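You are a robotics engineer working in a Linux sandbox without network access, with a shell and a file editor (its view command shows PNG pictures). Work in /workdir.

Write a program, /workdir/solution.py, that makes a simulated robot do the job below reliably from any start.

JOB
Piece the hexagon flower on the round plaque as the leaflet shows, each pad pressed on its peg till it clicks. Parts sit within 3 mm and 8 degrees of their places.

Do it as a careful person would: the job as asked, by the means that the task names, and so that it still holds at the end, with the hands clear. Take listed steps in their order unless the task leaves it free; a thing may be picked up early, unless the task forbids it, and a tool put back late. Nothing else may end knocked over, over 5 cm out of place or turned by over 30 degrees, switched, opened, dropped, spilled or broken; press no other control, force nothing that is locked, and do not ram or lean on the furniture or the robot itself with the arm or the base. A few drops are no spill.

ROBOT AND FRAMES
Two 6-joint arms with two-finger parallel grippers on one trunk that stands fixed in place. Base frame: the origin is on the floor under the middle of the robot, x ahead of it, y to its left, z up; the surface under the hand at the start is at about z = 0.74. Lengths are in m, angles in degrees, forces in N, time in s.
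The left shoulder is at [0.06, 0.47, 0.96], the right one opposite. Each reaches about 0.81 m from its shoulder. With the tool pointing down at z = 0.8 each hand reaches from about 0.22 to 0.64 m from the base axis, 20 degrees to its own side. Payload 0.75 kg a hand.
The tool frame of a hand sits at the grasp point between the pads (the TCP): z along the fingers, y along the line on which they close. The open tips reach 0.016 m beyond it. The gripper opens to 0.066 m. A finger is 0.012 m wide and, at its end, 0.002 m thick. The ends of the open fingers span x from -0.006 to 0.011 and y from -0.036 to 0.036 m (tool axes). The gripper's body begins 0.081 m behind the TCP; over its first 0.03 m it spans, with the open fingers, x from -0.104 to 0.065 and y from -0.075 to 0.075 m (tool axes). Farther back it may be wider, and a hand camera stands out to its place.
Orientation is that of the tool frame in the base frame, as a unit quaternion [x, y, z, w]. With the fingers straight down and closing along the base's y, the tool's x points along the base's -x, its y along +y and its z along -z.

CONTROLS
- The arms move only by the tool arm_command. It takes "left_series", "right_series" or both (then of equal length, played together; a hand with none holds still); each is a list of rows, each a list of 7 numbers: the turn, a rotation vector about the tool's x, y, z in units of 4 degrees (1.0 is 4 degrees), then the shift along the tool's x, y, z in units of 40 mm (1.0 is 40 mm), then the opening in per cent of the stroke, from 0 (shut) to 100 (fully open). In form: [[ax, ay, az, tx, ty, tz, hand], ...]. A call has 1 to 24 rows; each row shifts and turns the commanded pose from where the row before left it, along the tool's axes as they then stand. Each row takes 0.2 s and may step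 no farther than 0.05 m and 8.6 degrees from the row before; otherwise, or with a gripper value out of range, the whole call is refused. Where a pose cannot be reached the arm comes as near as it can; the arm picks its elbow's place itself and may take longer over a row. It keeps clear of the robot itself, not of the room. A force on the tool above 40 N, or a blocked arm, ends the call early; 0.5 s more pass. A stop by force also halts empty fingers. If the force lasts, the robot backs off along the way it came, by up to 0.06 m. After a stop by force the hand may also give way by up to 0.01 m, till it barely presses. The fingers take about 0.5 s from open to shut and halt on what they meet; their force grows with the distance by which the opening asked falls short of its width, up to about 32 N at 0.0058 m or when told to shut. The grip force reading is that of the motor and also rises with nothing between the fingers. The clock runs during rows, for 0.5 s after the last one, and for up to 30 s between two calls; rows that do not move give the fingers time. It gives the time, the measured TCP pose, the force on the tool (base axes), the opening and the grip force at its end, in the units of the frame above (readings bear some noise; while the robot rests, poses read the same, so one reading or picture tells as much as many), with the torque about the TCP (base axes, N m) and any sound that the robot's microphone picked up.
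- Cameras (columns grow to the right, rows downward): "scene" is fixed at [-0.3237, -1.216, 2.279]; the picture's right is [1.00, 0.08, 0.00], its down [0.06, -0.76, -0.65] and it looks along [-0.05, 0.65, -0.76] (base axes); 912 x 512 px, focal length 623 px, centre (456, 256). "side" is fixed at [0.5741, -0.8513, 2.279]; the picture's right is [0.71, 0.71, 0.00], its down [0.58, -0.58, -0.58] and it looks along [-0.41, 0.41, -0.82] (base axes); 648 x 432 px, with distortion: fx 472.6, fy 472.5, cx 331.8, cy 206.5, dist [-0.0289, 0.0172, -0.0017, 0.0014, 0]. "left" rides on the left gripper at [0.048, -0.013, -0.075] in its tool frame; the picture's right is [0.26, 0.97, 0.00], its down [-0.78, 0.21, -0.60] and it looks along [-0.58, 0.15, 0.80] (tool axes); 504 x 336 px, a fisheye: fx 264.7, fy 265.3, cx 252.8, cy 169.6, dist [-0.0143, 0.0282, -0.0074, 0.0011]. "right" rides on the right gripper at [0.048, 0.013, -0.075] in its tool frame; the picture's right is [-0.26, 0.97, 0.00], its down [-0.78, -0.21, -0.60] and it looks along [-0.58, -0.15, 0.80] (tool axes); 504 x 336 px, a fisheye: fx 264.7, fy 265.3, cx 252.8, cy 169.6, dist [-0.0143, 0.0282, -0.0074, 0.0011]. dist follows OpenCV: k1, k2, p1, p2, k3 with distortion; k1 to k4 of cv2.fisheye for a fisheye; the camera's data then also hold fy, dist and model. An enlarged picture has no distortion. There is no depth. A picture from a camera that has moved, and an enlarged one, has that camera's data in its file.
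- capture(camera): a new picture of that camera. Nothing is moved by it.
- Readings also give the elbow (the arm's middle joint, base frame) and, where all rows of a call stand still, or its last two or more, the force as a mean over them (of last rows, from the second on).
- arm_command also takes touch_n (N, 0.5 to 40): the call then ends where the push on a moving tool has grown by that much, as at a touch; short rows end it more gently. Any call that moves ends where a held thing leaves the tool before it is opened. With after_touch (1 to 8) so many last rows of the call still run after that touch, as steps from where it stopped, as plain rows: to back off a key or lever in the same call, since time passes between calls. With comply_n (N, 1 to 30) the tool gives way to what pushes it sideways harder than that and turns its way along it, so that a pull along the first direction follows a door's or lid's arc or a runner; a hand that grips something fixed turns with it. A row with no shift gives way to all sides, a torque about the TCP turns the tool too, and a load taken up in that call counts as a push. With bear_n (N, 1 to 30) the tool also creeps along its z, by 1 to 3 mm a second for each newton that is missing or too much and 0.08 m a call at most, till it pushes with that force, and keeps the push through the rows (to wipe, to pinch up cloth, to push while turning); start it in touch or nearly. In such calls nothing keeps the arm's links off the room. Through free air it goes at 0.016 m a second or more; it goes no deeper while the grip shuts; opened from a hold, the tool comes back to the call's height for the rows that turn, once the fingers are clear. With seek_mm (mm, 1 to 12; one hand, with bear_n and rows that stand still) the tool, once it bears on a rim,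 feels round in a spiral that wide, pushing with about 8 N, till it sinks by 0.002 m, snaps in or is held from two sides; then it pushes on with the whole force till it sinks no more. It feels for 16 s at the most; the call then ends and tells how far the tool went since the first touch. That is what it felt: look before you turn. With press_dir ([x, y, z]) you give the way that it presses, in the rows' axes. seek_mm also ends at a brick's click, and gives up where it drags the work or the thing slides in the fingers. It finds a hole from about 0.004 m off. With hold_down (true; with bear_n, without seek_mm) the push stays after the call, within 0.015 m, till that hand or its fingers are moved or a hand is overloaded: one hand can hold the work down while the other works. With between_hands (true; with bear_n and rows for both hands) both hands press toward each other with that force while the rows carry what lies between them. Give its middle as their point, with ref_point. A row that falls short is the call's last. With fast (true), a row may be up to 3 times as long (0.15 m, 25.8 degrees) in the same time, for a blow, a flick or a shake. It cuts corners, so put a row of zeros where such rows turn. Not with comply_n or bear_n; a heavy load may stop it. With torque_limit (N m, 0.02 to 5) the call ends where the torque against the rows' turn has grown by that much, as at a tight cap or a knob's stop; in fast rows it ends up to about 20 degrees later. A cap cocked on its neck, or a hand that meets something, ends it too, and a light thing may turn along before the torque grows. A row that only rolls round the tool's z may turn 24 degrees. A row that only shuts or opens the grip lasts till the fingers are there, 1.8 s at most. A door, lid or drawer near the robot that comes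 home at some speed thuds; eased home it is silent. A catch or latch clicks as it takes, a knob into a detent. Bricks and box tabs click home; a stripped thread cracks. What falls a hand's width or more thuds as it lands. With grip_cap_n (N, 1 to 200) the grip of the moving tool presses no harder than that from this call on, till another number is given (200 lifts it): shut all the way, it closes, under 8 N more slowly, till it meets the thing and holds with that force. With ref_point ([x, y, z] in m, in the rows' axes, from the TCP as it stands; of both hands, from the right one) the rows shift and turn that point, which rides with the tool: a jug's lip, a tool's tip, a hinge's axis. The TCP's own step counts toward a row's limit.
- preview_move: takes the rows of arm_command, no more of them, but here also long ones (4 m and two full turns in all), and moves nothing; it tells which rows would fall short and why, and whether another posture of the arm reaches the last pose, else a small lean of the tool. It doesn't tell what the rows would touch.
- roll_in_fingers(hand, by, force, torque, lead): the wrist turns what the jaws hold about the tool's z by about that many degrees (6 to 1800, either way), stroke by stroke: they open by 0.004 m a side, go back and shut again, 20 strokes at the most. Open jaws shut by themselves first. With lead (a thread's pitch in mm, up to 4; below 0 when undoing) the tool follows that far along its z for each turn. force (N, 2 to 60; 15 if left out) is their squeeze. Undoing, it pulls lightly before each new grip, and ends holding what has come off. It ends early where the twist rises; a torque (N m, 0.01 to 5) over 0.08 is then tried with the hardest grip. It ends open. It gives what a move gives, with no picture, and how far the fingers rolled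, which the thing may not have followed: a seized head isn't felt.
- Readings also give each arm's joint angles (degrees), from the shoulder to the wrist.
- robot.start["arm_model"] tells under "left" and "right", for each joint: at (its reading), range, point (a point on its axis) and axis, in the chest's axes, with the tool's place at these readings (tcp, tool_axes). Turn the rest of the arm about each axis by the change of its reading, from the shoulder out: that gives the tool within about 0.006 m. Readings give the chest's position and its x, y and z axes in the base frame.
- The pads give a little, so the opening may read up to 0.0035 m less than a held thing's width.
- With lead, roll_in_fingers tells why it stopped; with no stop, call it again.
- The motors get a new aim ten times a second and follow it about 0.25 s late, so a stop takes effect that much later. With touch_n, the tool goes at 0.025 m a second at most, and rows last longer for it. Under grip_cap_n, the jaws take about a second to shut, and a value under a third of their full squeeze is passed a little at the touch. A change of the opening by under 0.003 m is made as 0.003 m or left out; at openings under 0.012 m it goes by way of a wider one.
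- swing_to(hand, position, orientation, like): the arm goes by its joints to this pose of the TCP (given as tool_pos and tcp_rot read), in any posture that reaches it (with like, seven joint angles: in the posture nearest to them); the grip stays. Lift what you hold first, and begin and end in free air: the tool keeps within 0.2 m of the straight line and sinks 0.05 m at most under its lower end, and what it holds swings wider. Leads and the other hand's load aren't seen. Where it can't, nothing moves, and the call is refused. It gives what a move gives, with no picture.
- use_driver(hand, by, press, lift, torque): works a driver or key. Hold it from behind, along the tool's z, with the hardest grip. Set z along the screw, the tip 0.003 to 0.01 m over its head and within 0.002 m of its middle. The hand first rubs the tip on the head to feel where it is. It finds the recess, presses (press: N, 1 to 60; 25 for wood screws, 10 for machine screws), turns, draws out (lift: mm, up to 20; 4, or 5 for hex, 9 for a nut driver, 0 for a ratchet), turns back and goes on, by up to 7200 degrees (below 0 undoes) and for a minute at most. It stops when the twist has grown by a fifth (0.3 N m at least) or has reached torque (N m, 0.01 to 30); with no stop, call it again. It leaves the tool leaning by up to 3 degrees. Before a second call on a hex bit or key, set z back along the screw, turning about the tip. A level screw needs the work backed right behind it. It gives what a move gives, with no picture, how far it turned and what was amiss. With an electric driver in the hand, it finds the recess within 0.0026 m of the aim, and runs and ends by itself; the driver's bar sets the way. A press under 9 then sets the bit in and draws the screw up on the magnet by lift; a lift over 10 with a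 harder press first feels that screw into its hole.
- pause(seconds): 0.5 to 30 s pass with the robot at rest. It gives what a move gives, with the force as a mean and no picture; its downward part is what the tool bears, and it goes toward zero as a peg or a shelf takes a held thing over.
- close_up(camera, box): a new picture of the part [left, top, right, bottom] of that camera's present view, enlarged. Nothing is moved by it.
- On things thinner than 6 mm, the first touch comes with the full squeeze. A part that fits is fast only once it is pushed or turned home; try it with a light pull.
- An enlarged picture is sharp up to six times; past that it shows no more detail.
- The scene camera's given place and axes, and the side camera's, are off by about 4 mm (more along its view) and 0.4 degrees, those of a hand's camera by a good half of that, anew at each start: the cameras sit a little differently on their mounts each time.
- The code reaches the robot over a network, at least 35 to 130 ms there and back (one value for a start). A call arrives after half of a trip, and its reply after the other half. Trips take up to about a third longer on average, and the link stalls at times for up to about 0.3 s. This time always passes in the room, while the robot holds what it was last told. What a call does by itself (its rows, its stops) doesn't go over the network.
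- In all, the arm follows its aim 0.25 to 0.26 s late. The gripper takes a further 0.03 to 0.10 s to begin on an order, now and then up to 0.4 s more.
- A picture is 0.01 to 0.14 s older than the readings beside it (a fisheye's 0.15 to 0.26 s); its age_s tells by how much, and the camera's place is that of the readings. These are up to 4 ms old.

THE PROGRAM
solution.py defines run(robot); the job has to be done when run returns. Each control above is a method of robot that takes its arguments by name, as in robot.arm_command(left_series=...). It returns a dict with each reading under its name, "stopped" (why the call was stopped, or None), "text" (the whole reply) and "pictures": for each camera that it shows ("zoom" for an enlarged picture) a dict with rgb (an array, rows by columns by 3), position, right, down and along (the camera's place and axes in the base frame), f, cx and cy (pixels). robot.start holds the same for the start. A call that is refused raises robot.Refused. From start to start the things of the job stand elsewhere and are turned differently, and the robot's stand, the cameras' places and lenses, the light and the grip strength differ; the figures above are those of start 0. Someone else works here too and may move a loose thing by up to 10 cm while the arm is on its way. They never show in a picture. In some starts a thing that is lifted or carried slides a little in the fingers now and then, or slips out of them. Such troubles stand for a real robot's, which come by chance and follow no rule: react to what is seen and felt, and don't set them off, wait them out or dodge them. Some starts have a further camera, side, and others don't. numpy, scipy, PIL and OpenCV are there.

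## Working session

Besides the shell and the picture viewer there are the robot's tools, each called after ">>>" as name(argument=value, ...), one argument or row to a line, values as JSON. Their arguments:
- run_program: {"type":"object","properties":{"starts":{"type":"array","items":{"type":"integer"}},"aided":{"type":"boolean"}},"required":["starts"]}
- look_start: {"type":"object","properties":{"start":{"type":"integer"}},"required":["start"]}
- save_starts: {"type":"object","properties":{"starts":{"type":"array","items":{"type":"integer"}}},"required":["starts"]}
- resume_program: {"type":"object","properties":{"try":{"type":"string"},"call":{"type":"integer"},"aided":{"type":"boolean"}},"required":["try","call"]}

Start 0 reads:
clock: 0.0
left_tool_pos: [0.4206, 0.3505, 1.0439]
left_tcp_rot: [0.002, 1.0, 0.004, -0.011]
left_contact_force: [-0.1, 0.9, -0.2]
left_torque: [0.0, 0.03, 0.01]
left_grip_width: 0.066
left_gripper_force: 0.0
left_joint angles: [18.3, 4.8, 0.0, 87.3, 0.0, 89.3, 18.1]
left_elbow: [0.1401, 0.4429, 1.254]
right_tool_pos: [0.35, -0.0322, 1.0078]
right_tcp_rot: [-0.004, 1.0, -0.01, -0.007]
right_contact_force: [0.3, 0.5, -0.5]
right_torque: [0.03, 0.01, 0.03]
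right_grip_width: 0.066
right_gripper_force: 0.1
right_joint angles: [56.5, 38.9, 0.0, 41.3, 0.1, 101.3, 56.0]
right_elbow: [0.1901, -0.2741, 1.1562]
chest position: [-0.0001, -0.0001, 0.96]
chest axes: [[1.0, -0.0004, 0.0], [0.0004, 1.0, 0.0], [0.0, 0.0, 1.0]]
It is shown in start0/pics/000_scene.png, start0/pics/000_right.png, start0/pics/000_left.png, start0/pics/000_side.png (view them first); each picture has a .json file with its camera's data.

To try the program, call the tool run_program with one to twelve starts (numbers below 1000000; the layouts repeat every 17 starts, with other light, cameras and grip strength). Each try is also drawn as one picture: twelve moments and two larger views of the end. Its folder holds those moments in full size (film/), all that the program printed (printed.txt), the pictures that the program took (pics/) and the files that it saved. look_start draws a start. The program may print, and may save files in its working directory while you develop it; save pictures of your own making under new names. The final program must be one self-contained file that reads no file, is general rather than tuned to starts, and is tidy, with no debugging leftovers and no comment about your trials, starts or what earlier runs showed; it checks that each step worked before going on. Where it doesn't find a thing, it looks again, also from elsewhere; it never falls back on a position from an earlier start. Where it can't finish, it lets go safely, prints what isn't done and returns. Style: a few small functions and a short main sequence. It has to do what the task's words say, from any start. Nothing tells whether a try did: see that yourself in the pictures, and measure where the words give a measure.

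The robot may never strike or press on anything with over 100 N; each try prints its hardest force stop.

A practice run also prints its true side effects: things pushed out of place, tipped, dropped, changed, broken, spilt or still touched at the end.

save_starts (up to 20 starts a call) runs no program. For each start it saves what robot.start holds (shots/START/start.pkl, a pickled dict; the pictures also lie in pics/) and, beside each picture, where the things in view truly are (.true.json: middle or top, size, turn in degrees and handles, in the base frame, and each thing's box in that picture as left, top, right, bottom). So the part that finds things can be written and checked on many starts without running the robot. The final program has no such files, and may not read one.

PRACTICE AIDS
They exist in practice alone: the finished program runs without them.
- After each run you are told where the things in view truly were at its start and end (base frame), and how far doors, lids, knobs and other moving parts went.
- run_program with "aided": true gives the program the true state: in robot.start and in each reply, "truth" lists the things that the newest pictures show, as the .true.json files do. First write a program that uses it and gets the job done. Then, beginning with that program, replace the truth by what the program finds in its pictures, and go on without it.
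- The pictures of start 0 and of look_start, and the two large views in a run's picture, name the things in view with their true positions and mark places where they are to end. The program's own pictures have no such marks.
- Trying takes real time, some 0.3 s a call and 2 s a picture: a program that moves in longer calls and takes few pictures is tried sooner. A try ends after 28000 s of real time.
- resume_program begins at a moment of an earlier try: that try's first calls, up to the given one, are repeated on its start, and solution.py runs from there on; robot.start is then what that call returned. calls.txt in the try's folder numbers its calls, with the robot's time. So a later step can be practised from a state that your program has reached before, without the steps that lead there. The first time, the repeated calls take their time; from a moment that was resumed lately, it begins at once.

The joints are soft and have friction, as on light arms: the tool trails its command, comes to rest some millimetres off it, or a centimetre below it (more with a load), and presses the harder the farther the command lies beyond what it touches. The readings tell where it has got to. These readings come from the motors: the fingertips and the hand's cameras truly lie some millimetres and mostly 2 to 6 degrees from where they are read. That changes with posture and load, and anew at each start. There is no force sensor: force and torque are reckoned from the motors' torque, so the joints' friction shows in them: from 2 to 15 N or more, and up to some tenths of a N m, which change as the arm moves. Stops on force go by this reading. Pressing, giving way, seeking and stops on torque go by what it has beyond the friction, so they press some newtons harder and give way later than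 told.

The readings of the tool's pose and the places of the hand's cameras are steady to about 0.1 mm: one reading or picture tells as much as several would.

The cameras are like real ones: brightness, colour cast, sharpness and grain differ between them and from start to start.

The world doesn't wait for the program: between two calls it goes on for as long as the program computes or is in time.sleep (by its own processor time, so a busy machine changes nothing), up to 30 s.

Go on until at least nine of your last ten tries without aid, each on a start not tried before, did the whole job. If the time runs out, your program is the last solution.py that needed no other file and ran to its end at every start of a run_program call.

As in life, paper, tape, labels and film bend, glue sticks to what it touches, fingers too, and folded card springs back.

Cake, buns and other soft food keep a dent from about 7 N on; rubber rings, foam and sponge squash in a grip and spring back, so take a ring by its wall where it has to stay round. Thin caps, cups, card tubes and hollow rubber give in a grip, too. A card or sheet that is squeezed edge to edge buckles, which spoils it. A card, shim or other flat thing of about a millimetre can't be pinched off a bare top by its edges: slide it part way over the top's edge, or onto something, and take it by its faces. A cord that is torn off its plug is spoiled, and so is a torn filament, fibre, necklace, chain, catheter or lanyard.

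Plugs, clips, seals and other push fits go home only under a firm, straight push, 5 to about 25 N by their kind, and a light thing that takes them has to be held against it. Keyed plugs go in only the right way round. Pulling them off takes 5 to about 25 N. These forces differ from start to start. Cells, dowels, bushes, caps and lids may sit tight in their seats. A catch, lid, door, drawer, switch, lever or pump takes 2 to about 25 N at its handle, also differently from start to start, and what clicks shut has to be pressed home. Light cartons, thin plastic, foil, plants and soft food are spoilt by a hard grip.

```bash
cd /workdir; ls -laR . | head -50; nproc; free -g; python3 -V; python3 -c "import cv2, scipy, numpy; print(cv2.__version__, scipy.__version__, numpy.__version__)"; pip list 2>/dev/null
```

```text
.:
total 16
drwxr-xr-x  4 agent agent 4096 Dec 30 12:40 .
drwxr-xr-x 22 root  root  4096 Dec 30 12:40 ..
drwxr-xr-x  2 agent agent 4096 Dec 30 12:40 pics
drwxr-xr-x  3 agent agent 4096 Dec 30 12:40 start0

./pics:
total 8
drwxr-xr-x 2 agent agent 4096 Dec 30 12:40 .
drwxr-xr-x 4 agent agent 4096 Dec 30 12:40 ..

./start0:
total 12
drwxr-xr-x 3 agent agent 4096 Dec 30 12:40 .
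drwxr-xr-x 4 agent agent 4096 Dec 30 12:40 ..
drwxr-xr-x 2 agent agent 4096 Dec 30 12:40 pics

./start0/pics:
total 1588
drwxr-xr-x 2 agent agent   4096 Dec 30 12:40 .
drwxr-xr-x 3 agent agent   4096 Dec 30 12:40 ..
-rw-r--r-- 1 agent agent    272 Jan  1  1970 000_left.json
-rw-r--r-- 1 agent agent 247192 Jan  1  1970 000_left.png
-rw-r--r-- 1 agent agent    278 Jan  1  1970 000_right.json
-rw-r--r-- 1 agent agent 251942 Jan  1  1970 000_right.png
-rw-r--r-- 1 agent agent    195 Jan  1  1970 000_scene.json
-rw-r--r-- 1 agent agent 642716 Jan  1  1970 000_scene.png
-rw-r--r-- 1 agent agent    276 Jan  1  1970 000_side.json
-rw-r--r-- 1 agent agent 453630 Jan  1  1970 000_side.png
2
               total        used        free      shared  buff/cache   available
Mem:               3           0           3           0           0           3
Swap:              0           0           0
Python 3.13.15
4.12.0 1.16.1 2.3.5
```

View /workdir/start0/pics/000_scene.png

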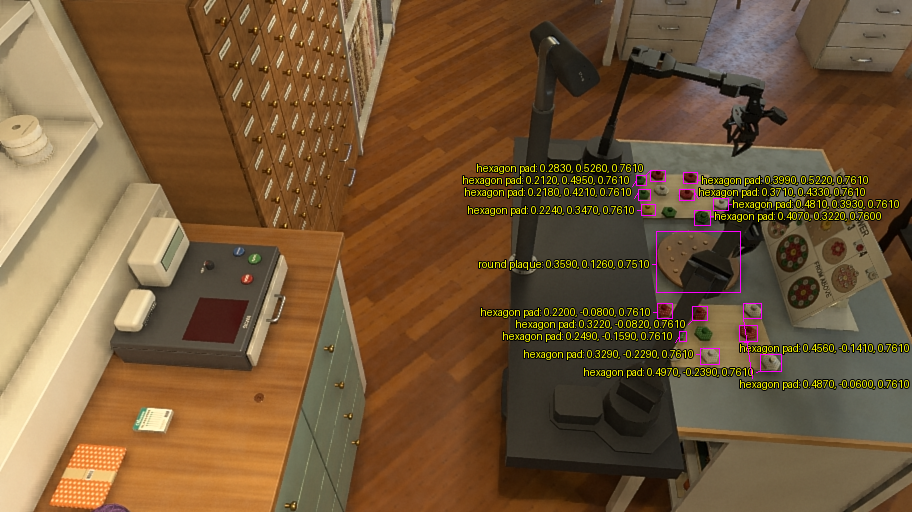

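View /workdir/start0/pics/000_right.png

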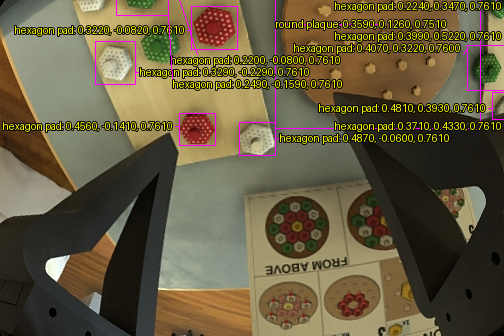

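View /workdir/start0/pics/000_left.png

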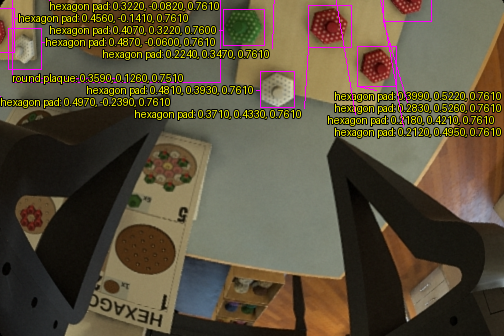

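View /workdir/start0/pics/000_side.png

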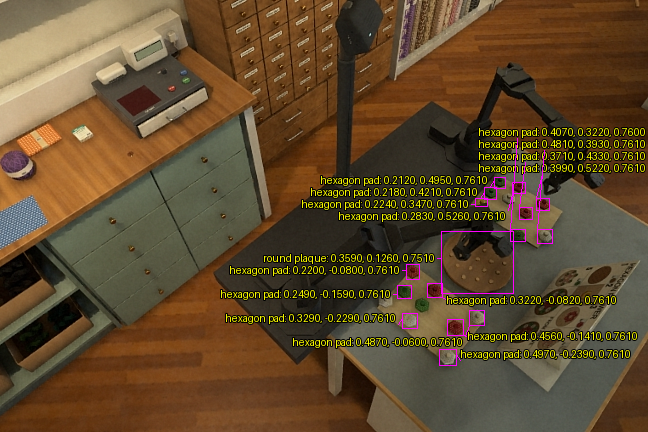

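>>> save_starts(
  starts=[0,1,2,3,4,5,6,7,8,9,10,11,12,13,14,15,16],
)

```text
shots/0: start.pkl, pics/000_scene.true.json, pics/000_right.true.json, pics/000_left.true.json, pics/000_side.true.json
shots/1: start.pkl, pics/000_scene.true.json, pics/000_right.true.json, pics/000_left.true.json, pics/000_side.true.json
shots/2: start.pkl, pics/000_scene.true.json, pics/000_right.true.json, pics/000_left.true.json, pics/000_side.true.json
shots/3: start.pkl, pics/000_scene.true.json, pics/000_right.true.json, pics/000_left.true.json, pics/000_side.true.json
shots/4: start.pkl, pics/000_scene.true.json, pics/000_right.true.json, pics/000_left.true.json, pics/000_side.true.json
shots/5: start.pkl, pics/000_scene.true.json, pics/000_right.true.json, pics/000_left.true.json, pics/000_side.true.json
shots/6: start.pkl, pics/000_scene.true.json, pics/000_right.true.json, pics/000_left.true.json, pics/000_side.true.json
shots/7: start.pkl, pics/000_scene.true.json, pics/000_right.true.json, pics/000_left.true.json, pics/000_side.true.json
shots/8: start.pkl, pics/000_scene.true.json, pics/000_right.true.json, pics/000_left.true.json, pics/000_side.true.json
shots/9: start.pkl, pics/000_scene.true.json, pics/000_right.true.json, pics/000_left.true.json, pics/000_side.true.json
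shots/10: start.pkl, pics/000_scene.true.json, pics/000_right.true.json, pics/000_left.true.json, pics/000_side.true.json
shots/11: start.pkl, pics/000_scene.true.json, pics/000_right.true.json, pics/000_left.true.json, pics/000_side.true.json
shots/12: start.pkl, pics/000_scene.true.json, pics/000_right.true.json, pics/000_left.true.json, pics/000_side.true.json
shots/13: start.pkl, pics/000_scene.true.json, pics/000_right.true.json, pics/000_left.true.json, pics/000_side.true.json
shots/14: start.pkl, pics/000_scene.true.json, pics/000_right.true.json, pics/000_left.true.json, pics/000_side.true.json
shots/15: start.pkl, pics/000_scene.true.json, pics/000_right.true.json, pics/000_left.true.json, pics/000_side.true.json
shots/16: start.pkl, pics/000_scene.true.json, pics/000_right.true.json, pics/000_left.true.json, pics/000_side.true.json
```

```bash
cd /workdir; cat start0/pics/*.json; ls -R shots | head -40; cat shots/0/pics/*scene*.true.json
```

```text
{"position": [0.3742, 0.338, 1.1197], "right": [-0.2528, 0.9675, 0.0115], "down": [0.7878, 0.1989, 0.5829], "along": [0.5617, 0.1565, -0.8125], "f": 264.7, "cx": 252.8, "cy": 169.6, "fy": 265.3, "dist": [-0.0143, 0.0282, -0.0074, 0.0011], "model": "fisheye", "age_s": 0.2}{"position": [0.3038, -0.0186, 1.0836], "right": [0.2493, 0.9682, -0.0227], "down": [0.7847, -0.1882, 0.5906], "along": [0.5675, -0.1652, -0.8067], "f": 264.7, "cx": 252.8, "cy": 169.6, "fy": 265.3, "dist": [-0.0143, 0.0282, -0.0074, 0.0011], "model": "fisheye", "age_s": 0.232}{"position": [-0.3237, -1.216, 2.279], "right": [0.997, 0.077, 0.0], "down": [0.0584, -0.7561, -0.6518], "along": [-0.0502, 0.6499, -0.7584], "f": 623.4, "cx": 456.0, "cy": 256.0, "age_s": 0.129}{"position": [0.5741, -0.8513, 2.279], "right": [0.7078, 0.7064, 0.0], "down": [0.5763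, -0.5774, -0.5784], "along": [-0.4086, 0.4094, -0.8157], "f": 472.6, "cx": 331.8, "cy": 206.5, "fy": 472.5, "dist": [-0.0289, 0.0172, -0.0017, 0.0014, 0], "model": "radial", "age_s": 0.119}shots:
0
1
10
11
12
13
14
15
16
2
3
4
5
6
7
8
9

shots/0:
pics
start.pkl

shots/0/pics:
000_left.json
000_left.png
000_left.true.json
000_right.json
000_right.png
000_right.true.json
000_scene.json
000_scene.png
000_scene.true.json
000_side.json
000_side.png
000_side.true.json

shots/1:
pics
start.pkl
{"time_s": 0.0, "things": [{"name": "round plaque", "centre": [0.359, 0.126, 0.751], "size": [0.26, 0.26, 0.022], "yaw": -86.0, "tilt": 0, "foot_top_z": [0.74, 0.762], "box": [656, 231, 740, 292]}, {"name": "hexagon pad", "centre": [0.224, 0.347, 0.761], "size": [0.046, 0.053, 0.026], "yaw": -85.0, "tilt": 0, "foot_top_z": [0.748, 0.773], "box": [641, 204, 655, 215]}, {"name": "hexagon pad", "centre": [0.322, -0.082, 0.761], "size": [0.046, 0.053, 0.026], "yaw": -87.0, "tilt": 0, "foot_top_z": [0.748, 0.773], "box": [692, 306, 707, 320]}, {"name": "hexagon pad", "centre": [0.399, 0.522, 0.761], "size": [0.046, 0.053, 0.026], "yaw": -139.0, "tilt": 0, "foot_top_z": [0.748, 0.773], "box": [683, 172, 697, 183]}, {"name": "hexagon pad", "centre": [0.22, -0.08, 0.761], "size": [0.046, 0.053, 0.026], "yaw": -140.0, "tilt": 0, "foot_top_z": [0.748, 0.773], "box": [657, 303, 672, 318]}, {"name": "hexagon pad", "centre": [0.456, -0.141, 0.761], "size": [0.046, 0.053, 0.026], "yaw": 107.0, "tilt": 0, "foot_top_z": [0.748, 0.773], "box": [739, 325, 757, 341]}, {"name": "hexagon pad", "centre": [0.283, 0.526, 0.761], "size": [0.046, 0.053, 0.026], "yaw": -21.0, "tilt": 0, "foot_top_z": [0.748, 0.773], "box": [650, 170, 665, 181]}, {"name": "hexagon pad", "centre": [0.371, 0.433, 0.761], "size": [0.046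, 0.053, 0.026], "yaw": -85.0, "tilt": 0, "foot_top_z": [0.748, 0.773], "box": [679, 189, 694, 200]}, {"name": "hexagon pad", "centre": [0.481, 0.393, 0.761], "size": [0.046, 0.053, 0.026], "yaw": 169.0, "tilt": 0, "foot_top_z": [0.748, 0.773], "box": [713, 198, 728, 210]}, {"name": "hexagon pad", "centre": [0.218, 0.421, 0.761], "size": [0.046, 0.053, 0.026], "yaw": -85.0, "tilt": 0, "foot_top_z": [0.748, 0.773], "box": [638, 189, 650, 200]}, {"name": "hexagon pad", "centre": [0.329, -0.229, 0.761], "size": [0.046, 0.053, 0.026], "yaw": -87.0, "tilt": 0, "foot_top_z": [0.748, 0.773], "box": [700, 348, 719, 364]}, {"name": "hexagon pad", "centre": [0.212, 0.495, 0.761], "size": [0.046, 0.053, 0.026], "yaw": -85.0, "tilt": 0, "foot_top_z": [0.748, 0.773], "box": [636, 175, 646, 185]}, {"name": "hexagon pad", "centre": [0.497, -0.239, 0.761], "size": [0.046, 0.053, 0.026], "yaw": -98.0, "tilt": 0, "foot_top_z": [0.748, 0.773], "box": [760, 354, 781, 371]}, {"name": "hexagon pad", "centre": [0.249, -0.159, 0.761], "size": [0.046, 0.053, 0.026], "yaw": -87.0, "tilt": 0, "foot_top_z": [0.748, 0.773], "box": [679, 331, 686, 341]}, {"name": "hexagon pad", "centre": [0.487, -0.06, 0.761], "size": [0.046, 0.053, 0.026], "yaw": 95.0, "tilt": 0, "foot_top_z": [0.748, 0.773], "box": [743, 303, 761, 318]}, {"name": "hexagon pad", "centre": [0.407, 0.322, 0.76], "size": [0.046, 0.053, 0.026], "yaw": -108.0, "tilt": 18, "foot_top_z": [0.738, 0.782], "box": [694, 210, 710, 225]}]}
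```

```bash
cd /workdir; cat > /tmp/a.py <<'E'
import pickle, json, numpy as np
s=pickle.load(open('shots/0/start.pkl','rb'))
for k,v in s.items():
    if k=='pictures':
        for c,p in v.items(): print(c,{kk:(vv if kk!='rgb' else vv.shape) for kk,vv in p.items()})
    else: print(k,':',v)
for i in range(17):
    s=pickle.load(open(f'shots/{i}/start.pkl','rb'))
    th={}
    for c in s['pictures']:
        for t in json.load(open(f'shots/{i}/pics/000_{c}.true.json'))['things']:
            th[(t['name'],tuple(t['centre']))]=t
    print(i,list(s['pictures']),s['left_tool_pos'],s['right_tool_pos'],s['chest position'], s['pictures']['scene']['position'])
    for k,t in th.items(): print('    ',t['name'],t['centre'],t['size'],t['yaw'],t['tilt'],t['foot_top_z'], {a:b for a,b in t.items() if a not in ('name','centre','size','yaw','tilt','foot_top_z','box')})
E
python3 /tmp/a.py | head -150
```

```text
stopped : None
text : clock: 0.0
left_tool_pos: [0.4206, 0.3505, 1.0439]
left_tcp_rot: [0.002, 1.0, 0.004, -0.011]
left_contact_force: [-0.1, 0.9, -0.2]
left_torque: [0.0, 0.03, 0.01]
left_grip_width: 0.066
left_gripper_force: 0.0
left_joint angles: [18.3, 4.8, 0.0, 87.3, 0.0, 89.3, 18.1]
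left_elbow: [0.1401, 0.4429, 1.254]
right_tool_pos: [0.35, -0.0322, 1.0078]
right_tcp_rot: [-0.004, 1.0, -0.01, -0.007]
right_contact_force: [0.3, 0.5, -0.5]
right_torque: [0.03, 0.01, 0.03]
right_grip_width: 0.066
right_gripper_force: 0.1
right_joint angles: [56.5, 38.9, 0.0, 41.3, 0.1, 101.3, 56.0]
right_elbow: [0.1901, -0.2741, 1.1562]
chest position: [-0.0001, -0.0001, 0.96]
chest axes: [[1.0, -0.0004, 0.0], [0.0004, 1.0, 0.0], [0.0, 0.0, 1.0]]
clock : 0.0
left_tool_pos : [0.4206, 0.3505, 1.0439]
left_tcp_rot : [0.002, 1.0, 0.004, -0.011]
left_contact_force : [-0.1, 0.9, -0.2]
left_torque : [0.0, 0.03, 0.01]
left_grip_width : 0.066
left_gripper_force : 0.0
left_joint angles : [18.3, 4.8, 0.0, 87.3, 0.0, 89.3, 18.1]
left_elbow : [0.1401, 0.4429, 1.254]
right_tool_pos : [0.35, -0.0322, 1.0078]
right_tcp_rot : [-0.004, 1.0, -0.01, -0.007]
right_contact_force : [0.3, 0.5, -0.5]
right_torque : [0.03, 0.01, 0.03]
right_grip_width : 0.066
right_gripper_force : 0.1
right_joint angles : [56.5, 38.9, 0.0, 41.3, 0.1, 101.3, 56.0]
right_elbow : [0.1901, -0.2741, 1.1562]
chest position : [-0.0001, -0.0001, 0.96]
chest axes : [[1.0, -0.0004, 0.0], [0.0004, 1.0, 0.0], [0.0, 0.0, 1.0]]
scene {'position': array([-0.3237, -1.216 ,  2.279 ]), 'right': array([0.997, 0.077, 0.   ]), 'down': array([ 0.0584, -0.7561, -0.6518]), 'along': array([-0.0502,  0.6499, -0.7584]), 'f': 623.4, 'cx': 456.0, 'cy': 256.0, 'age_s': 0.129, 'rgb': (512, 912, 3)}
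right {'position': array([ 0.3038, -0.0186,  1.0836]), 'right': array([ 0.2493,  0.9682, -0.0227]), 'down': array([ 0.7847, -0.1882,  0.5906]), 'along': array([ 0.5675, -0.1652, -0.8067]), 'f': 264.7, 'cx': 252.8, 'cy': 169.6, 'fy': 265.3, 'dist': array([-0.0143,  0.0282, -0.0074,  0.0011]), 'model': 'fisheye', 'age_s': 0.232, 'rgb': (336, 504, 3)}
left {'position': array([0.3742, 0.338 , 1.1197]), 'right': array([-0.2528,  0.9675,  0.0115]), 'down': array([0.7878, 0.1989, 0.5829]), 'along': array([ 0.5617,  0.1565, -0.8125]), 'f': 264.7, 'cx': 252.8, 'cy': 169.6, 'fy': 265.3, 'dist': array([-0.0143,  0.0282, -0.0074,  0.0011]), 'model': 'fisheye', 'age_s': 0.2, 'rgb': (336, 504, 3)}
side {'position': array([ 0.5741, -0.8513,  2.279 ]), 'right': array([0.7078, 0.7064, 0.    ]), 'down': array([ 0.5763, -0.5774, -0.5784]), 'along': array([-0.4086,  0.4094, -0.8157]), 'f': 472.6, 'cx': 331.8, 'cy': 206.5, 'fy': 472.5, 'dist': array([-0.0289,  0.0172, -0.0017,  0.0014,  0.    ]), 'model': 'radial', 'age_s': 0.119, 'rgb': (432, 648, 3)}
arm_model : {'left': {'at': [18.31, 4.76, 0.01, 87.27, 0.03, 89.25, 18.1], 'range': [[-175.0, 175.0], [-104.0, 70.0], [0.0, 0.0], [2.0, 178.0], [-175.0, 175.0], [-105.0, 126.0], [-175.0, 175.0]], 'point': [[0.06, 0.47, -0.048], [0.06, 0.47, 0.0], [0.06, 0.47, 0.0], [0.14, 0.4435, 0.294], [0.3297, 0.3807, 0.2869], [0.4246, 0.3493, 0.2834], [0.4224, 0.35, 0.1787]], 'axis': [[0.0, 0.0, -1.0], [0.3142, 0.9494, 0.0], [0.0, 0.0, 0.0], [0.3142, 0.9494, 0.0], [-0.9488, 0.314, 0.0354], [0.3142, 0.9494, -0.0005], [0.0214, -0.0065, 0.9998]], 'slides': [False, False, False, False, False, False, False], 'tcp': [0.4204, 0.3506, 0.0837], 'tool_axes': [[-0.9998, 0.0028, 0.0206], [0.0029, 1.0, 0.0065], [-0.0206, 0.0065, -0.9998]]}, 'right': {'at': [56.47, 38.88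, 0.0, 41.3, 0.06, 101.28, 56.02], 'range': [[-175.0, 175.0], [-104.0, 70.0], [0.0, 0.0], [2.0, 178.0], [-175.0, 175.0], [-105.0, 126.0], [-175.0, 175.0]], 'point': [[0.06, -0.47, -0.0481], [0.06, -0.47, 0.0], [0.06, -0.47, 0.0], [0.1896, -0.2744, 0.1962], [0.2985, -0.1101, 0.2303], [0.3529, -0.028, 0.2473], [0.3513, -0.0301, 0.1426]], 'axis': [[0.0, 0.0, 1.0], [-0.8336, 0.5523, 0.0], [0.0, 0.0, 0.0], [-0.8336, 0.5523, 0.0], [0.5442, 0.8214, 0.1706], [-0.8337, 0.5522, 0.0009], [-0.0148, -0.0207, -0.9997]], 'slides': [False, False, False, False, False, False, False], 'tcp': [0.35, -0.0321, 0.0477], 'tool_axes': [[-0.9999, -0.0071, 0.0142], [-0.0074, 0.9998, -0.0206], [-0.014, -0.0207, -0.9997]]}}
0 ['scene', 'right', 'left', 'side'] [0.4206, 0.3505, 1.0439] [0.35, -0.0322, 1.0078] [-0.0001, -0.0001, 0.96] [-0.3237 -1.216   2.279 ]
     round plaque [0.359, 0.126, 0.751] [0.26, 0.26, 0.022] -86.0 0 [0.74, 0.762] {}
     hexagon pad [0.224, 0.347, 0.761] [0.046, 0.053, 0.026] -85.0 0 [0.748, 0.773] {}
     hexagon pad [0.322, -0.082, 0.761] [0.046, 0.053, 0.026] -87.0 0 [0.748, 0.773] {}
     hexagon pad [0.399, 0.522, 0.761] [0.046, 0.053, 0.026] -139.0 0 [0.748, 0.773] {}
     hexagon pad [0.22, -0.08, 0.761] [0.046, 0.053, 0.026] -140.0 0 [0.748, 0.773] {}
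     hexagon pad [0.456, -0.141, 0.761] [0.046, 0.053, 0.026] 107.0 0 [0.748, 0.773] {}
     hexagon pad [0.283, 0.526, 0.761] [0.046, 0.053, 0.026] -21.0 0 [0.748, 0.773] {}
     hexagon pad [0.371, 0.433, 0.761] [0.046, 0.053, 0.026] -85.0 0 [0.748, 0.773] {}
     hexagon pad [0.481, 0.393, 0.761] [0.046, 0.053, 0.026] 169.0 0 [0.748, 0.773] {}
     hexagon pad [0.218, 0.421, 0.761] [0.046, 0.053, 0.026] -85.0 0 [0.748, 0.773] {}
     hexagon pad [0.329, -0.229, 0.761] [0.046, 0.053, 0.026] -87.0 0 [0.748, 0.773] {}
     hexagon pad [0.212, 0.495, 0.761] [0.046, 0.053, 0.026] -85.0 0 [0.748, 0.773] {}
     hexagon pad [0.497, -0.239, 0.761] [0.046, 0.053, 0.026] -98.0 0 [0.748, 0.773] {}
     hexagon pad [0.249, -0.159, 0.761] [0.046, 0.053, 0.026] -87.0 0 [0.748, 0.773] {}
     hexagon pad [0.487, -0.06, 0.761] [0.046, 0.053, 0.026] 95.0 0 [0.748, 0.773] {}
     hexagon pad [0.407, 0.322, 0.76] [0.046, 0.053, 0.026] -108.0 18 [0.738, 0.782] {}
1 ['scene', 'right', 'left', 'side'] [0.4052, 0.4081, 0.9933] [0.2876, 0.0126, 1.0351] [-0.0, 0.0, 0.9598] [-0.6371  0.9306  2.0873]
     round plaque [0.376, 0.159, 0.751] [0.26, 0.26, 0.022] -92.0 0 [0.74, 0.762] {}
     hexagon pad [0.289, 0.359, 0.761] [0.046, 0.053, 0.026] -88.0 0 [0.748, 0.773] {}
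     hexagon pad [0.361, -0.076, 0.761] [0.046, 0.053, 0.026] -92.0 0 [0.748, 0.773] {}
     hexagon pad [0.463, 0.526, 0.761] [0.046, 0.053, 0.026] 146.0 0 [0.748, 0.773] {}
     hexagon pad [0.268, -0.043, 0.761] [0.046, 0.053, 0.026] -106.0 0 [0.748, 0.773] {}
     hexagon pad [0.436, -0.152, 0.761] [0.046, 0.053, 0.026] -92.0 0 [0.748, 0.773] {}
     hexagon pad [0.36, 0.51, 0.761] [0.046, 0.053, 0.026] -88.0 0 [0.748, 0.773] {}
     hexagon pad [0.478, 0.434, 0.761] [0.046, 0.053, 0.026] 94.0 0 [0.748, 0.773] {}
     hexagon pad [0.573, 0.383, 0.757] [0.046, 0.053, 0.026] -3.0 11 [0.74, 0.775] {}
     hexagon pad [0.286, 0.433, 0.761] [0.046, 0.053, 0.026] -88.0 0 [0.748, 0.773] {}
     hexagon pad [0.528, -0.24, 0.761] [0.046, 0.053, 0.026] -69.0 0 [0.748, 0.773] {}
     hexagon pad [0.255, 0.537, 0.761] [0.046, 0.053, 0.026] -9.0 0 [0.748, 0.773] {}
     hexagon pad [0.434, -0.226, 0.761] [0.046, 0.053, 0.026] -92.0 0 [0.748, 0.773] {}
     hexagon pad [0.26, -0.195, 0.761] [0.046, 0.053, 0.026] -49.0 0 [0.748, 0.773] {}
     hexagon pad [0.51, -0.104, 0.761] [0.046, 0.053, 0.026] -7.0 0 [0.748, 0.773] {}
     hexagon pad [0.443, 0.365, 0.761] [0.046, 0.053, 0.026] -88.0 0 [0.748, 0.773] {}
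2 ['scene', 'right', 'left', 'side'] [0.3886, 0.3548, 0.9839] [0.2871, -0.0094, 1.0409] [-0.0002, 0.0001, 0.96] [-0.4832  0.9717  2.0868]
     round plaque [0.385, 0.125, 0.751] [0.26, 0.26, 0.022] -91.0 0 [0.74, 0.762] {}
     hexagon pad [0.224, 0.381, 0.761] [0.046, 0.053, 0.026] -98.0 0 [0.748, 0.773] {}
     hexagon pad [0.311, -0.076, 0.761] [0.046, 0.053, 0.026] -90.0 0 [0.748, 0.773] {}
     hexagon pad [0.465, 0.529, 0.761] [0.046, 0.053, 0.026] 121.0 0 [0.748, 0.773] {}
     hexagon pad [0.234, -0.076, 0.761] [0.046, 0.053, 0.026] -90.0 0 [0.748, 0.773] {}
     hexagon pad [0.4, -0.134, 0.761] [0.046, 0.053, 0.026] 166.0 0 [0.748, 0.773] {}
     hexagon pad [0.344, 0.52, 0.761] [0.046, 0.053, 0.026] -112.0 0 [0.748, 0.773] {}
     hexagon pad [0.387, 0.433, 0.761] [0.046, 0.053, 0.026] -98.0 0 [0.748, 0.773] {}
     hexagon pad [0.492, 0.307, 0.758] [0.046, 0.053, 0.026] -132.0 16 [0.737, 0.78] {}
     hexagon pad [0.235, 0.454, 0.761] [0.046, 0.053, 0.026] -98.0 0 [0.748, 0.773] {}
     hexagon pad [0.311, -0.224, 0.761] [0.046, 0.053, 0.026] -90.0 0 [0.748, 0.773] {}
     hexagon pad [0.245, 0.528, 0.761] [0.046, 0.053, 0.026] -98.0 0 [0.748, 0.773] {}
     hexagon pad [0.431, -0.246, 0.761] [0.046, 0.053, 0.026] 77.0 0 [0.748, 0.773] {}
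     hexagon pad [0.234, -0.15, 0.761] [0.046, 0.053, 0.026] -90.0 0 [0.748, 0.773] {}
     hexagon pad [0.488, -0.107, 0.761] [0.046, 0.053, 0.026] 0.0 0 [0.748, 0.773] {}
     hexagon pad [0.397, 0.323, 0.761] [0.046, 0.053, 0.026] 148.0 0 [0.748, 0.773] {}
3 ['scene', 'right', 'left', 'side'] [0.337, 0.1059, 0.9874] [0.3735, -0.1865, 1.0013] [-0.0001, 0.0001, 0.9601] [-0.4303  1.283   2.1505]
     round plaque [0.452, -0.017, 0.751] [0.26, 0.26, 0.022] 5.0 0 [0.74, 0.762] {}
     hexagon pad [0.285, 0.206, 0.761] [0.046, 0.053, 0.026] -90.0 0 [0.748, 0.773] {}
     hexagon pad [0.361, -0.226, 0.761] [0.046, 0.053, 0.026] -90.0 0 [0.748, 0.773] {}
     hexagon pad [0.439, 0.354, 0.761] [0.046, 0.053, 0.026] -90.0 0 [0.748, 0.773] {}
     hexagon pad [0.261, -0.215, 0.761] [0.046, 0.053, 0.026] 128.0 0 [0.748, 0.773] {}
     hexagon pad [0.438, -0.3, 0.761] [0.046, 0.053, 0.026] -90.0 0 [0.748, 0.773] {}
     hexagon pad [0.361, 0.372, 0.761] [0.046, 0.053, 0.026] 99.0 0 [0.748, 0.773] {}
     hexagon pad [0.439, 0.28, 0.761] [0.046, 0.053, 0.026] -90.0 0 [0.748, 0.773] {}
     hexagon pad [0.563, 0.174, 0.758] [0.046, 0.053, 0.026] -26.0 13 [0.739, 0.778] {}
     hexagon pad [0.285, 0.28, 0.761] [0.046, 0.053, 0.026] -90.0 0 [0.748, 0.773] {}
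     hexagon pad [0.346, -0.409, 0.761] [0.046, 0.053, 0.026] 66.0 0 [0.748, 0.773] {}
     hexagon pad [0.285, 0.354, 0.761] [0.046, 0.053, 0.026] -90.0 0 [0.748, 0.773] {}
     hexagon pad [0.475, -0.4, 0.761] [0.046, 0.053, 0.026] -22.0 0 [0.748, 0.773] {}
     hexagon pad [0.284, -0.3, 0.761] [0.046, 0.053, 0.026] -90.0 0 [0.748, 0.773] {}
     hexagon pad [0.518, -0.245, 0.761] [0.046, 0.053, 0.026] 146.0 0 [0.748, 0.773] {}
     hexagon pad [0.439, 0.206, 0.761] [0.046, 0.053, 0.026] -90.0 0 [0.748, 0.773] {}
4 ['scene', 'right', 'left', 'side'] [0.3813, 0.1695, 0.9836] [0.2684, -0.1072, 1.0706] [0.0001, 0.0001, 0.9599] [-0.7291  1.8619  1.984 ]
     round plaque [0.426, 0.03, 0.751] [0.26, 0.26, 0.022] 85.0 0 [0.74, 0.762] {}
     hexagon pad [0.331, 0.265, 0.761] [0.046, 0.053, 0.026] -95.0 0 [0.748, 0.773] {}
     hexagon pad [0.411, -0.176, 0.761] [0.046, 0.053, 0.026] -90.0 0 [0.748, 0.773] {}
     hexagon pad [0.522, 0.4, 0.761] [0.046, 0.053, 0.026] 140.0 0 [0.748, 0.773] {}
     hexagon pad [0.318, -0.17, 0.761] [0.046, 0.053, 0.026] 127.0 0 [0.748, 0.773] {}
     hexagon pad [0.563, -0.263, 0.761] [0.046, 0.053, 0.026] 149.0 0 [0.748, 0.773] {}
     hexagon pad [0.42, 0.406, 0.761] [0.046, 0.053, 0.026] -95.0 0 [0.748, 0.773] {}
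     hexagon pad [0.491, 0.327, 0.761] [0.046, 0.053, 0.026] -95.0 0 [0.748, 0.773] {}
     hexagon pad [0.611, 0.277, 0.758] [0.046, 0.053, 0.026] -116.0 13 [0.738, 0.778] {}
     hexagon pad [0.337, 0.339, 0.761] [0.046, 0.053, 0.026] -95.0 0 [0.748, 0.773] {}
     hexagon pad [0.411, -0.324, 0.761] [0.046, 0.053, 0.026] -90.0 0 [0.748, 0.773] {}
     hexagon pad [0.335, 0.438, 0.761] [0.046, 0.053, 0.026] 116.0 0 [0.748, 0.773] {}
     hexagon pad [0.506, -0.358, 0.761] [0.046, 0.053, 0.026] -119.0 0 [0.748, 0.773] {}
     hexagon pad [0.313, -0.257, 0.761] [0.046, 0.053, 0.026] 17.0 0 [0.748, 0.773] {}
     hexagon pad [0.548, -0.177, 0.761] [0.046, 0.053, 0.026] 69.0 0 [0.748, 0.773] {}
     hexagon pad [0.509, 0.241, 0.761] [0.046, 0.053, 0.026] -53.0 0 [0.748, 0.773] {}
5 ['scene', 'right', 'left', 'side'] [0.3428, 0.239, 1.042] [0.3306, -0.1237, 1.034] [0.0, -0.0001, 0.96] [-0.4884 -1.0604  2.016 ]
     round plaque [0.334, 0.055, 0.751] [0.26, 0.26, 0.022] 7.0 0 [0.74, 0.762] {}
     hexagon pad [0.233, 0.264, 0.761] [0.046, 0.053, 0.026] -92.0 0 [0.748, 0.773] {}
     hexagon pad [0.311, -0.176, 0.761] [0.046, 0.053, 0.026] -90.0 0 [0.748, 0.773] {}
     hexagon pad [0.451, 0.438, 0.761] [0.046, 0.053, 0.026] -140.0 0 [0.748, 0.773] {}
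     hexagon pad [0.233, -0.149, 0.761] [0.046, 0.053, 0.026] -3.0 0 [0.748, 0.773] {}
     hexagon pad [0.477, -0.289, 0.761] [0.046, 0.053, 0.026] 52.0 0 [0.748, 0.773] {}
     hexagon pad [0.308, 0.397, 0.761] [0.046, 0.053, 0.026] 93.0 0 [0.748, 0.773] {}
     hexagon pad [0.389, 0.334, 0.761] [0.046, 0.053, 0.026] -92.0 0 [0.748, 0.773] {}
     hexagon pad [0.492, 0.293, 0.761] [0.046, 0.053, 0.026] -9.0 0 [0.748, 0.773] {}
     hexagon pad [0.235, 0.338, 0.761] [0.046, 0.053, 0.026] -92.0 0 [0.748, 0.773] {}
     hexagon pad [0.311, -0.324, 0.761] [0.046, 0.053, 0.026] -90.0 0 [0.748, 0.773] {}
     hexagon pad [0.233, 0.42, 0.761] [0.046, 0.053, 0.026] -38.0 0 [0.748, 0.773] {}
     hexagon pad [0.388, -0.324, 0.761] [0.046, 0.053, 0.026] -90.0 0 [0.748, 0.773] {}
     hexagon pad [0.21, -0.241, 0.761] [0.046, 0.053, 0.026] -78.0 0 [0.748, 0.773] {}
     hexagon pad [0.404, -0.207, 0.761] [0.046, 0.053, 0.026] 156.0 0 [0.748, 0.773] {}
     hexagon pad [0.387, 0.26, 0.761] [0.046, 0.053, 0.026] -92.0 0 [0.748, 0.773] {}
6 ['scene', 'right', 'left', 'side'] [0.357, 0.2184, 1.0149] [0.3317, -0.1205, 1.034] [-0.0001, 0.0001, 0.9602] [-0.1286  0.9734  1.9973]
     round plaque [0.463, 0.042, 0.751] [0.26, 0.26, 0.022] -94.0 0 [0.74, 0.762] {}
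     hexagon pad [0.335, 0.256, 0.761] [0.046, 0.053, 0.026] -90.0 0 [0.748, 0.773] {}
     hexagon pad [0.409, -0.178, 0.761] [0.046, 0.053, 0.026] -89.0 0 [0.748, 0.773] {}Traceback (most recent call last):
  File "/tmp/a.py", line 14, in <module>
    for k,t in th.items(): print('    ',t['name'],t['centre'],t['size'],t['yaw'],t['tilt'],t['foot_top_z'], {a:b for a,b in t.items() if a not in ('name','centre','size','yaw','tilt','foot_top_z','box')})
                           ~~~~~^^^^^^^^^^^^^^^^^^^^^^^^^^^^^^^^^^^^^^^^^^^^^^^^^^^^^^^^^^^^^^^^^^^^^^^^^^^^^^^^^^^^^^^^^^^^^^^^^^^^^^^^^^^^^^^^^^^^^^^^^^^^^^^^^^^^^^^^^^^^^^^^^^^^^^^^^^^^^^^^^^^^^^^^^^^^
BrokenPipeError: [Errno 32] Broken pipe
```

View /workdir/shots/0/pics/000_scene.png

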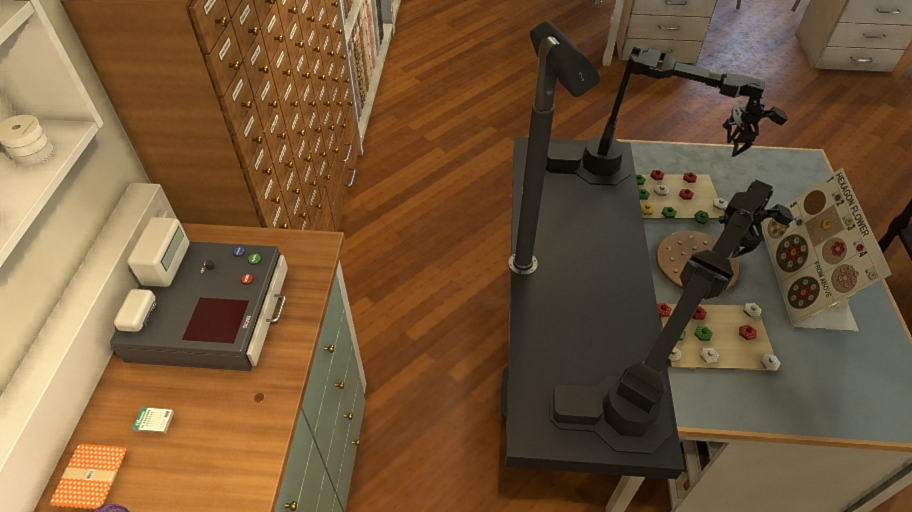

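View /workdir/shots/0/pics/000_right.png

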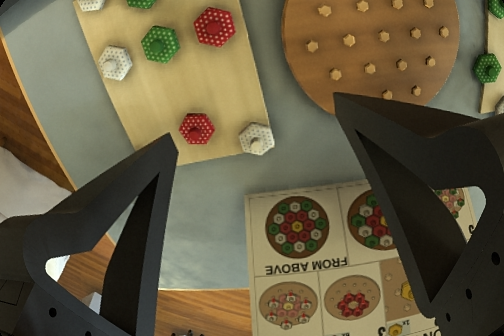

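```bash
cd /workdir; mkdir -p v; cat > /tmp/b.py <<'E'
import pickle, json, numpy as np, cv2
ims=[]
for i in range(17):
    s=pickle.load(open(f'shots/{i}/start.pkl','rb'))
    p=s['pictures']['scene']
    t=json.load(open(f'shots/{i}/pics/000_scene.true.json'))['things']
    pl=[x for x in t if 'plaque' in x['name']]
    c=np.array(pl[0]['centre']) if pl else np.array([.4,0,.75])
    print(i,list(s['pictures']),p['rgb'].shape,p['f'],p['position'],c,pl[0]['yaw'] if pl else None,len(t),s['left_tool_pos'],s['right_tool_pos'], s['pictures']['left']['f'], s['pictures']['left']['rgb'].shape)
    d=c+[.08,0,0]-p['position']; u=p['cx']+p['f']*d@p['right']/(d@p['along']); v=p['cy']+p['f']*d@p['down']/(d@p['along'])
    M=np.array([[1.4,0,240-1.4*u],[0,1.4,210-1.4*v]])
    im=cv2.warpAffine(p['rgb'],M,(480,420),flags=cv2.INTER_CUBIC)
    cv2.putText(im,str(i),(5,25),0,1,(255,255,0),2)
    ims.append(im)
ims.append(ims[0]*0)
cv2.imwrite('v/all0.png',np.vstack([np.hstack(ims[r*3:r*3+3]) for r in range(3)])[...,::-1])
cv2.imwrite('v/all1.png',np.vstack([np.hstack(ims[9+r*3:9+r*3+3]) for r in range(3)])[...,::-1])
E
python3 /tmp/b.py
```

```text
0 ['scene', 'right', 'left', 'side'] (512, 912, 3) 623.4 [-0.3237 -1.216   2.279 ] [0.359 0.126 0.751] -86.0 16 [0.4206, 0.3505, 1.0439] [0.35, -0.0322, 1.0078] 264.7 (336, 504, 3)
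1 ['scene', 'right', 'left', 'side'] (512, 912, 3) 560.7 [-0.6371  0.9306  2.0873] [0.376 0.159 0.751] -92.0 16 [0.4052, 0.4081, 0.9933] [0.2876, 0.0126, 1.0351] 264.7 (336, 504, 3)
2 ['scene', 'right', 'left', 'side'] (512, 912, 3) 558.1 [-0.4832  0.9717  2.0868] [0.385 0.125 0.751] -91.0 16 [0.3886, 0.3548, 0.9839] [0.2871, -0.0094, 1.0409] 264.7 (336, 504, 3)
3 ['scene', 'right', 'left', 'side'] (512, 912, 3) 703.4 [-0.4303  1.283   2.1505] [ 0.452 -0.017  0.751] 5.0 16 [0.337, 0.1059, 0.9874] [0.3735, -0.1865, 1.0013] 264.7 (336, 504, 3)
4 ['scene', 'right', 'left', 'side'] (512, 912, 3) 703.4 [-0.7291  1.8619  1.984 ] [0.426 0.03  0.751] 85.0 16 [0.3813, 0.1695, 0.9836] [0.2684, -0.1072, 1.0706] 264.7 (336, 504, 3)
5 ['scene', 'right', 'left', 'side'] (512, 912, 3) 482.6 [-0.4884 -1.0604  2.016 ] [0.334 0.055 0.751] 7.0 16 [0.3428, 0.239, 1.042] [0.3306, -0.1237, 1.034] 264.7 (336, 504, 3)
6 ['scene', 'right', 'left', 'side'] (512, 912, 3) 588.6 [-0.1286  0.9734  1.9973] [0.463 0.042 0.751] -94.0 16 [0.357, 0.2184, 1.0149] [0.3317, -0.1205, 1.034] 264.7 (336, 504, 3)
7 ['scene', 'right', 'left', 'side'] (512, 912, 3) 703.4 [-0.5427  1.6832  1.821 ] [0.38  0.177 0.751] -89.0 16 [0.3427, 0.3637, 1.0441] [0.35, 0.0166, 0.9507] 264.7 (336, 504, 3)
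8 ['scene', 'right', 'left', 'side'] (512, 912, 3) 538.7 [-0.4622  0.7471  2.1456] [0.387 0.005 0.751] -179.0 16 [0.2649, 0.118, 1.0676] [0.3137, -0.1624, 1.047] 264.7 (336, 504, 3)
9 ['scene', 'right', 'left', 'side'] (512, 912, 3) 635.5 [ 0.9822 -0.7621  1.977 ] [0.397 0.154 0.751] -92.0 16 [0.3873, 0.3731, 1.0356] [0.3474, -0.0522, 1.0094] 264.7 (336, 504, 3)
10 ['scene', 'right', 'left', 'side'] (512, 912, 3) 703.4 [-0.3     1.2017  2.2614] [0.488 0.042 0.751] -3.0 16 [0.371, 0.1916, 1.0058] [0.378, -0.1768, 0.9787] 264.7 (336, 504, 3)
11 ['scene', 'right', 'left', 'side'] (512, 912, 3) 694.2 [-0.514   1.2091  2.2453] [0.465 0.054 0.751] -172.0 16 [0.3737, 0.1858, 1.0186] [0.274, -0.0938, 1.0563] 264.7 (336, 504, 3)
12 ['scene', 'right', 'left', 'side'] (512, 912, 3) 599.4 [1.0000e-03 1.2818e+00 1.6567e+00] [0.44  0.107 0.751] 2.0 16 [0.4049, 0.2928, 1.0411] [0.3472, -0.0533, 0.974] 264.7 (336, 504, 3)
13 ['scene', 'right', 'left', 'side'] (512, 912, 3) 703.4 [-0.7672  1.811   2.0802] [0.485 0.021 0.751] -90.0 16 [0.3163, 0.1594, 1.0329] [0.2668, -0.1123, 1.0705] 264.7 (336, 504, 3)
14 ['scene', 'right', 'left', 'side'] (512, 912, 3) 694.6 [-0.5225  1.2624  2.3423] [0.508 0.18  0.751] -91.0 16 [0.3699, 0.3758, 1.007] [0.2852, 0.0227, 0.9711] 264.7 (336, 504, 3)
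15 ['scene', 'right', 'left', 'side'] (512, 912, 3) 466.7 [ 0.8548 -0.4342  1.8337] [0.393 0.082 0.751] -91.0 16 [0.3358, 0.2497, 1.0829] [0.2829, -0.0545, 1.042] 264.7 (336, 504, 3)
16 ['scene', 'right', 'left', 'side'] (512, 912, 3) 557.6 [-0.4056  1.0085  1.956 ] [0.455 0.029 0.751] -92.0 16 [0.3306, 0.1248, 0.9927] [0.2764, -0.0841, 1.0475] 264.7 (336, 504, 3)
```

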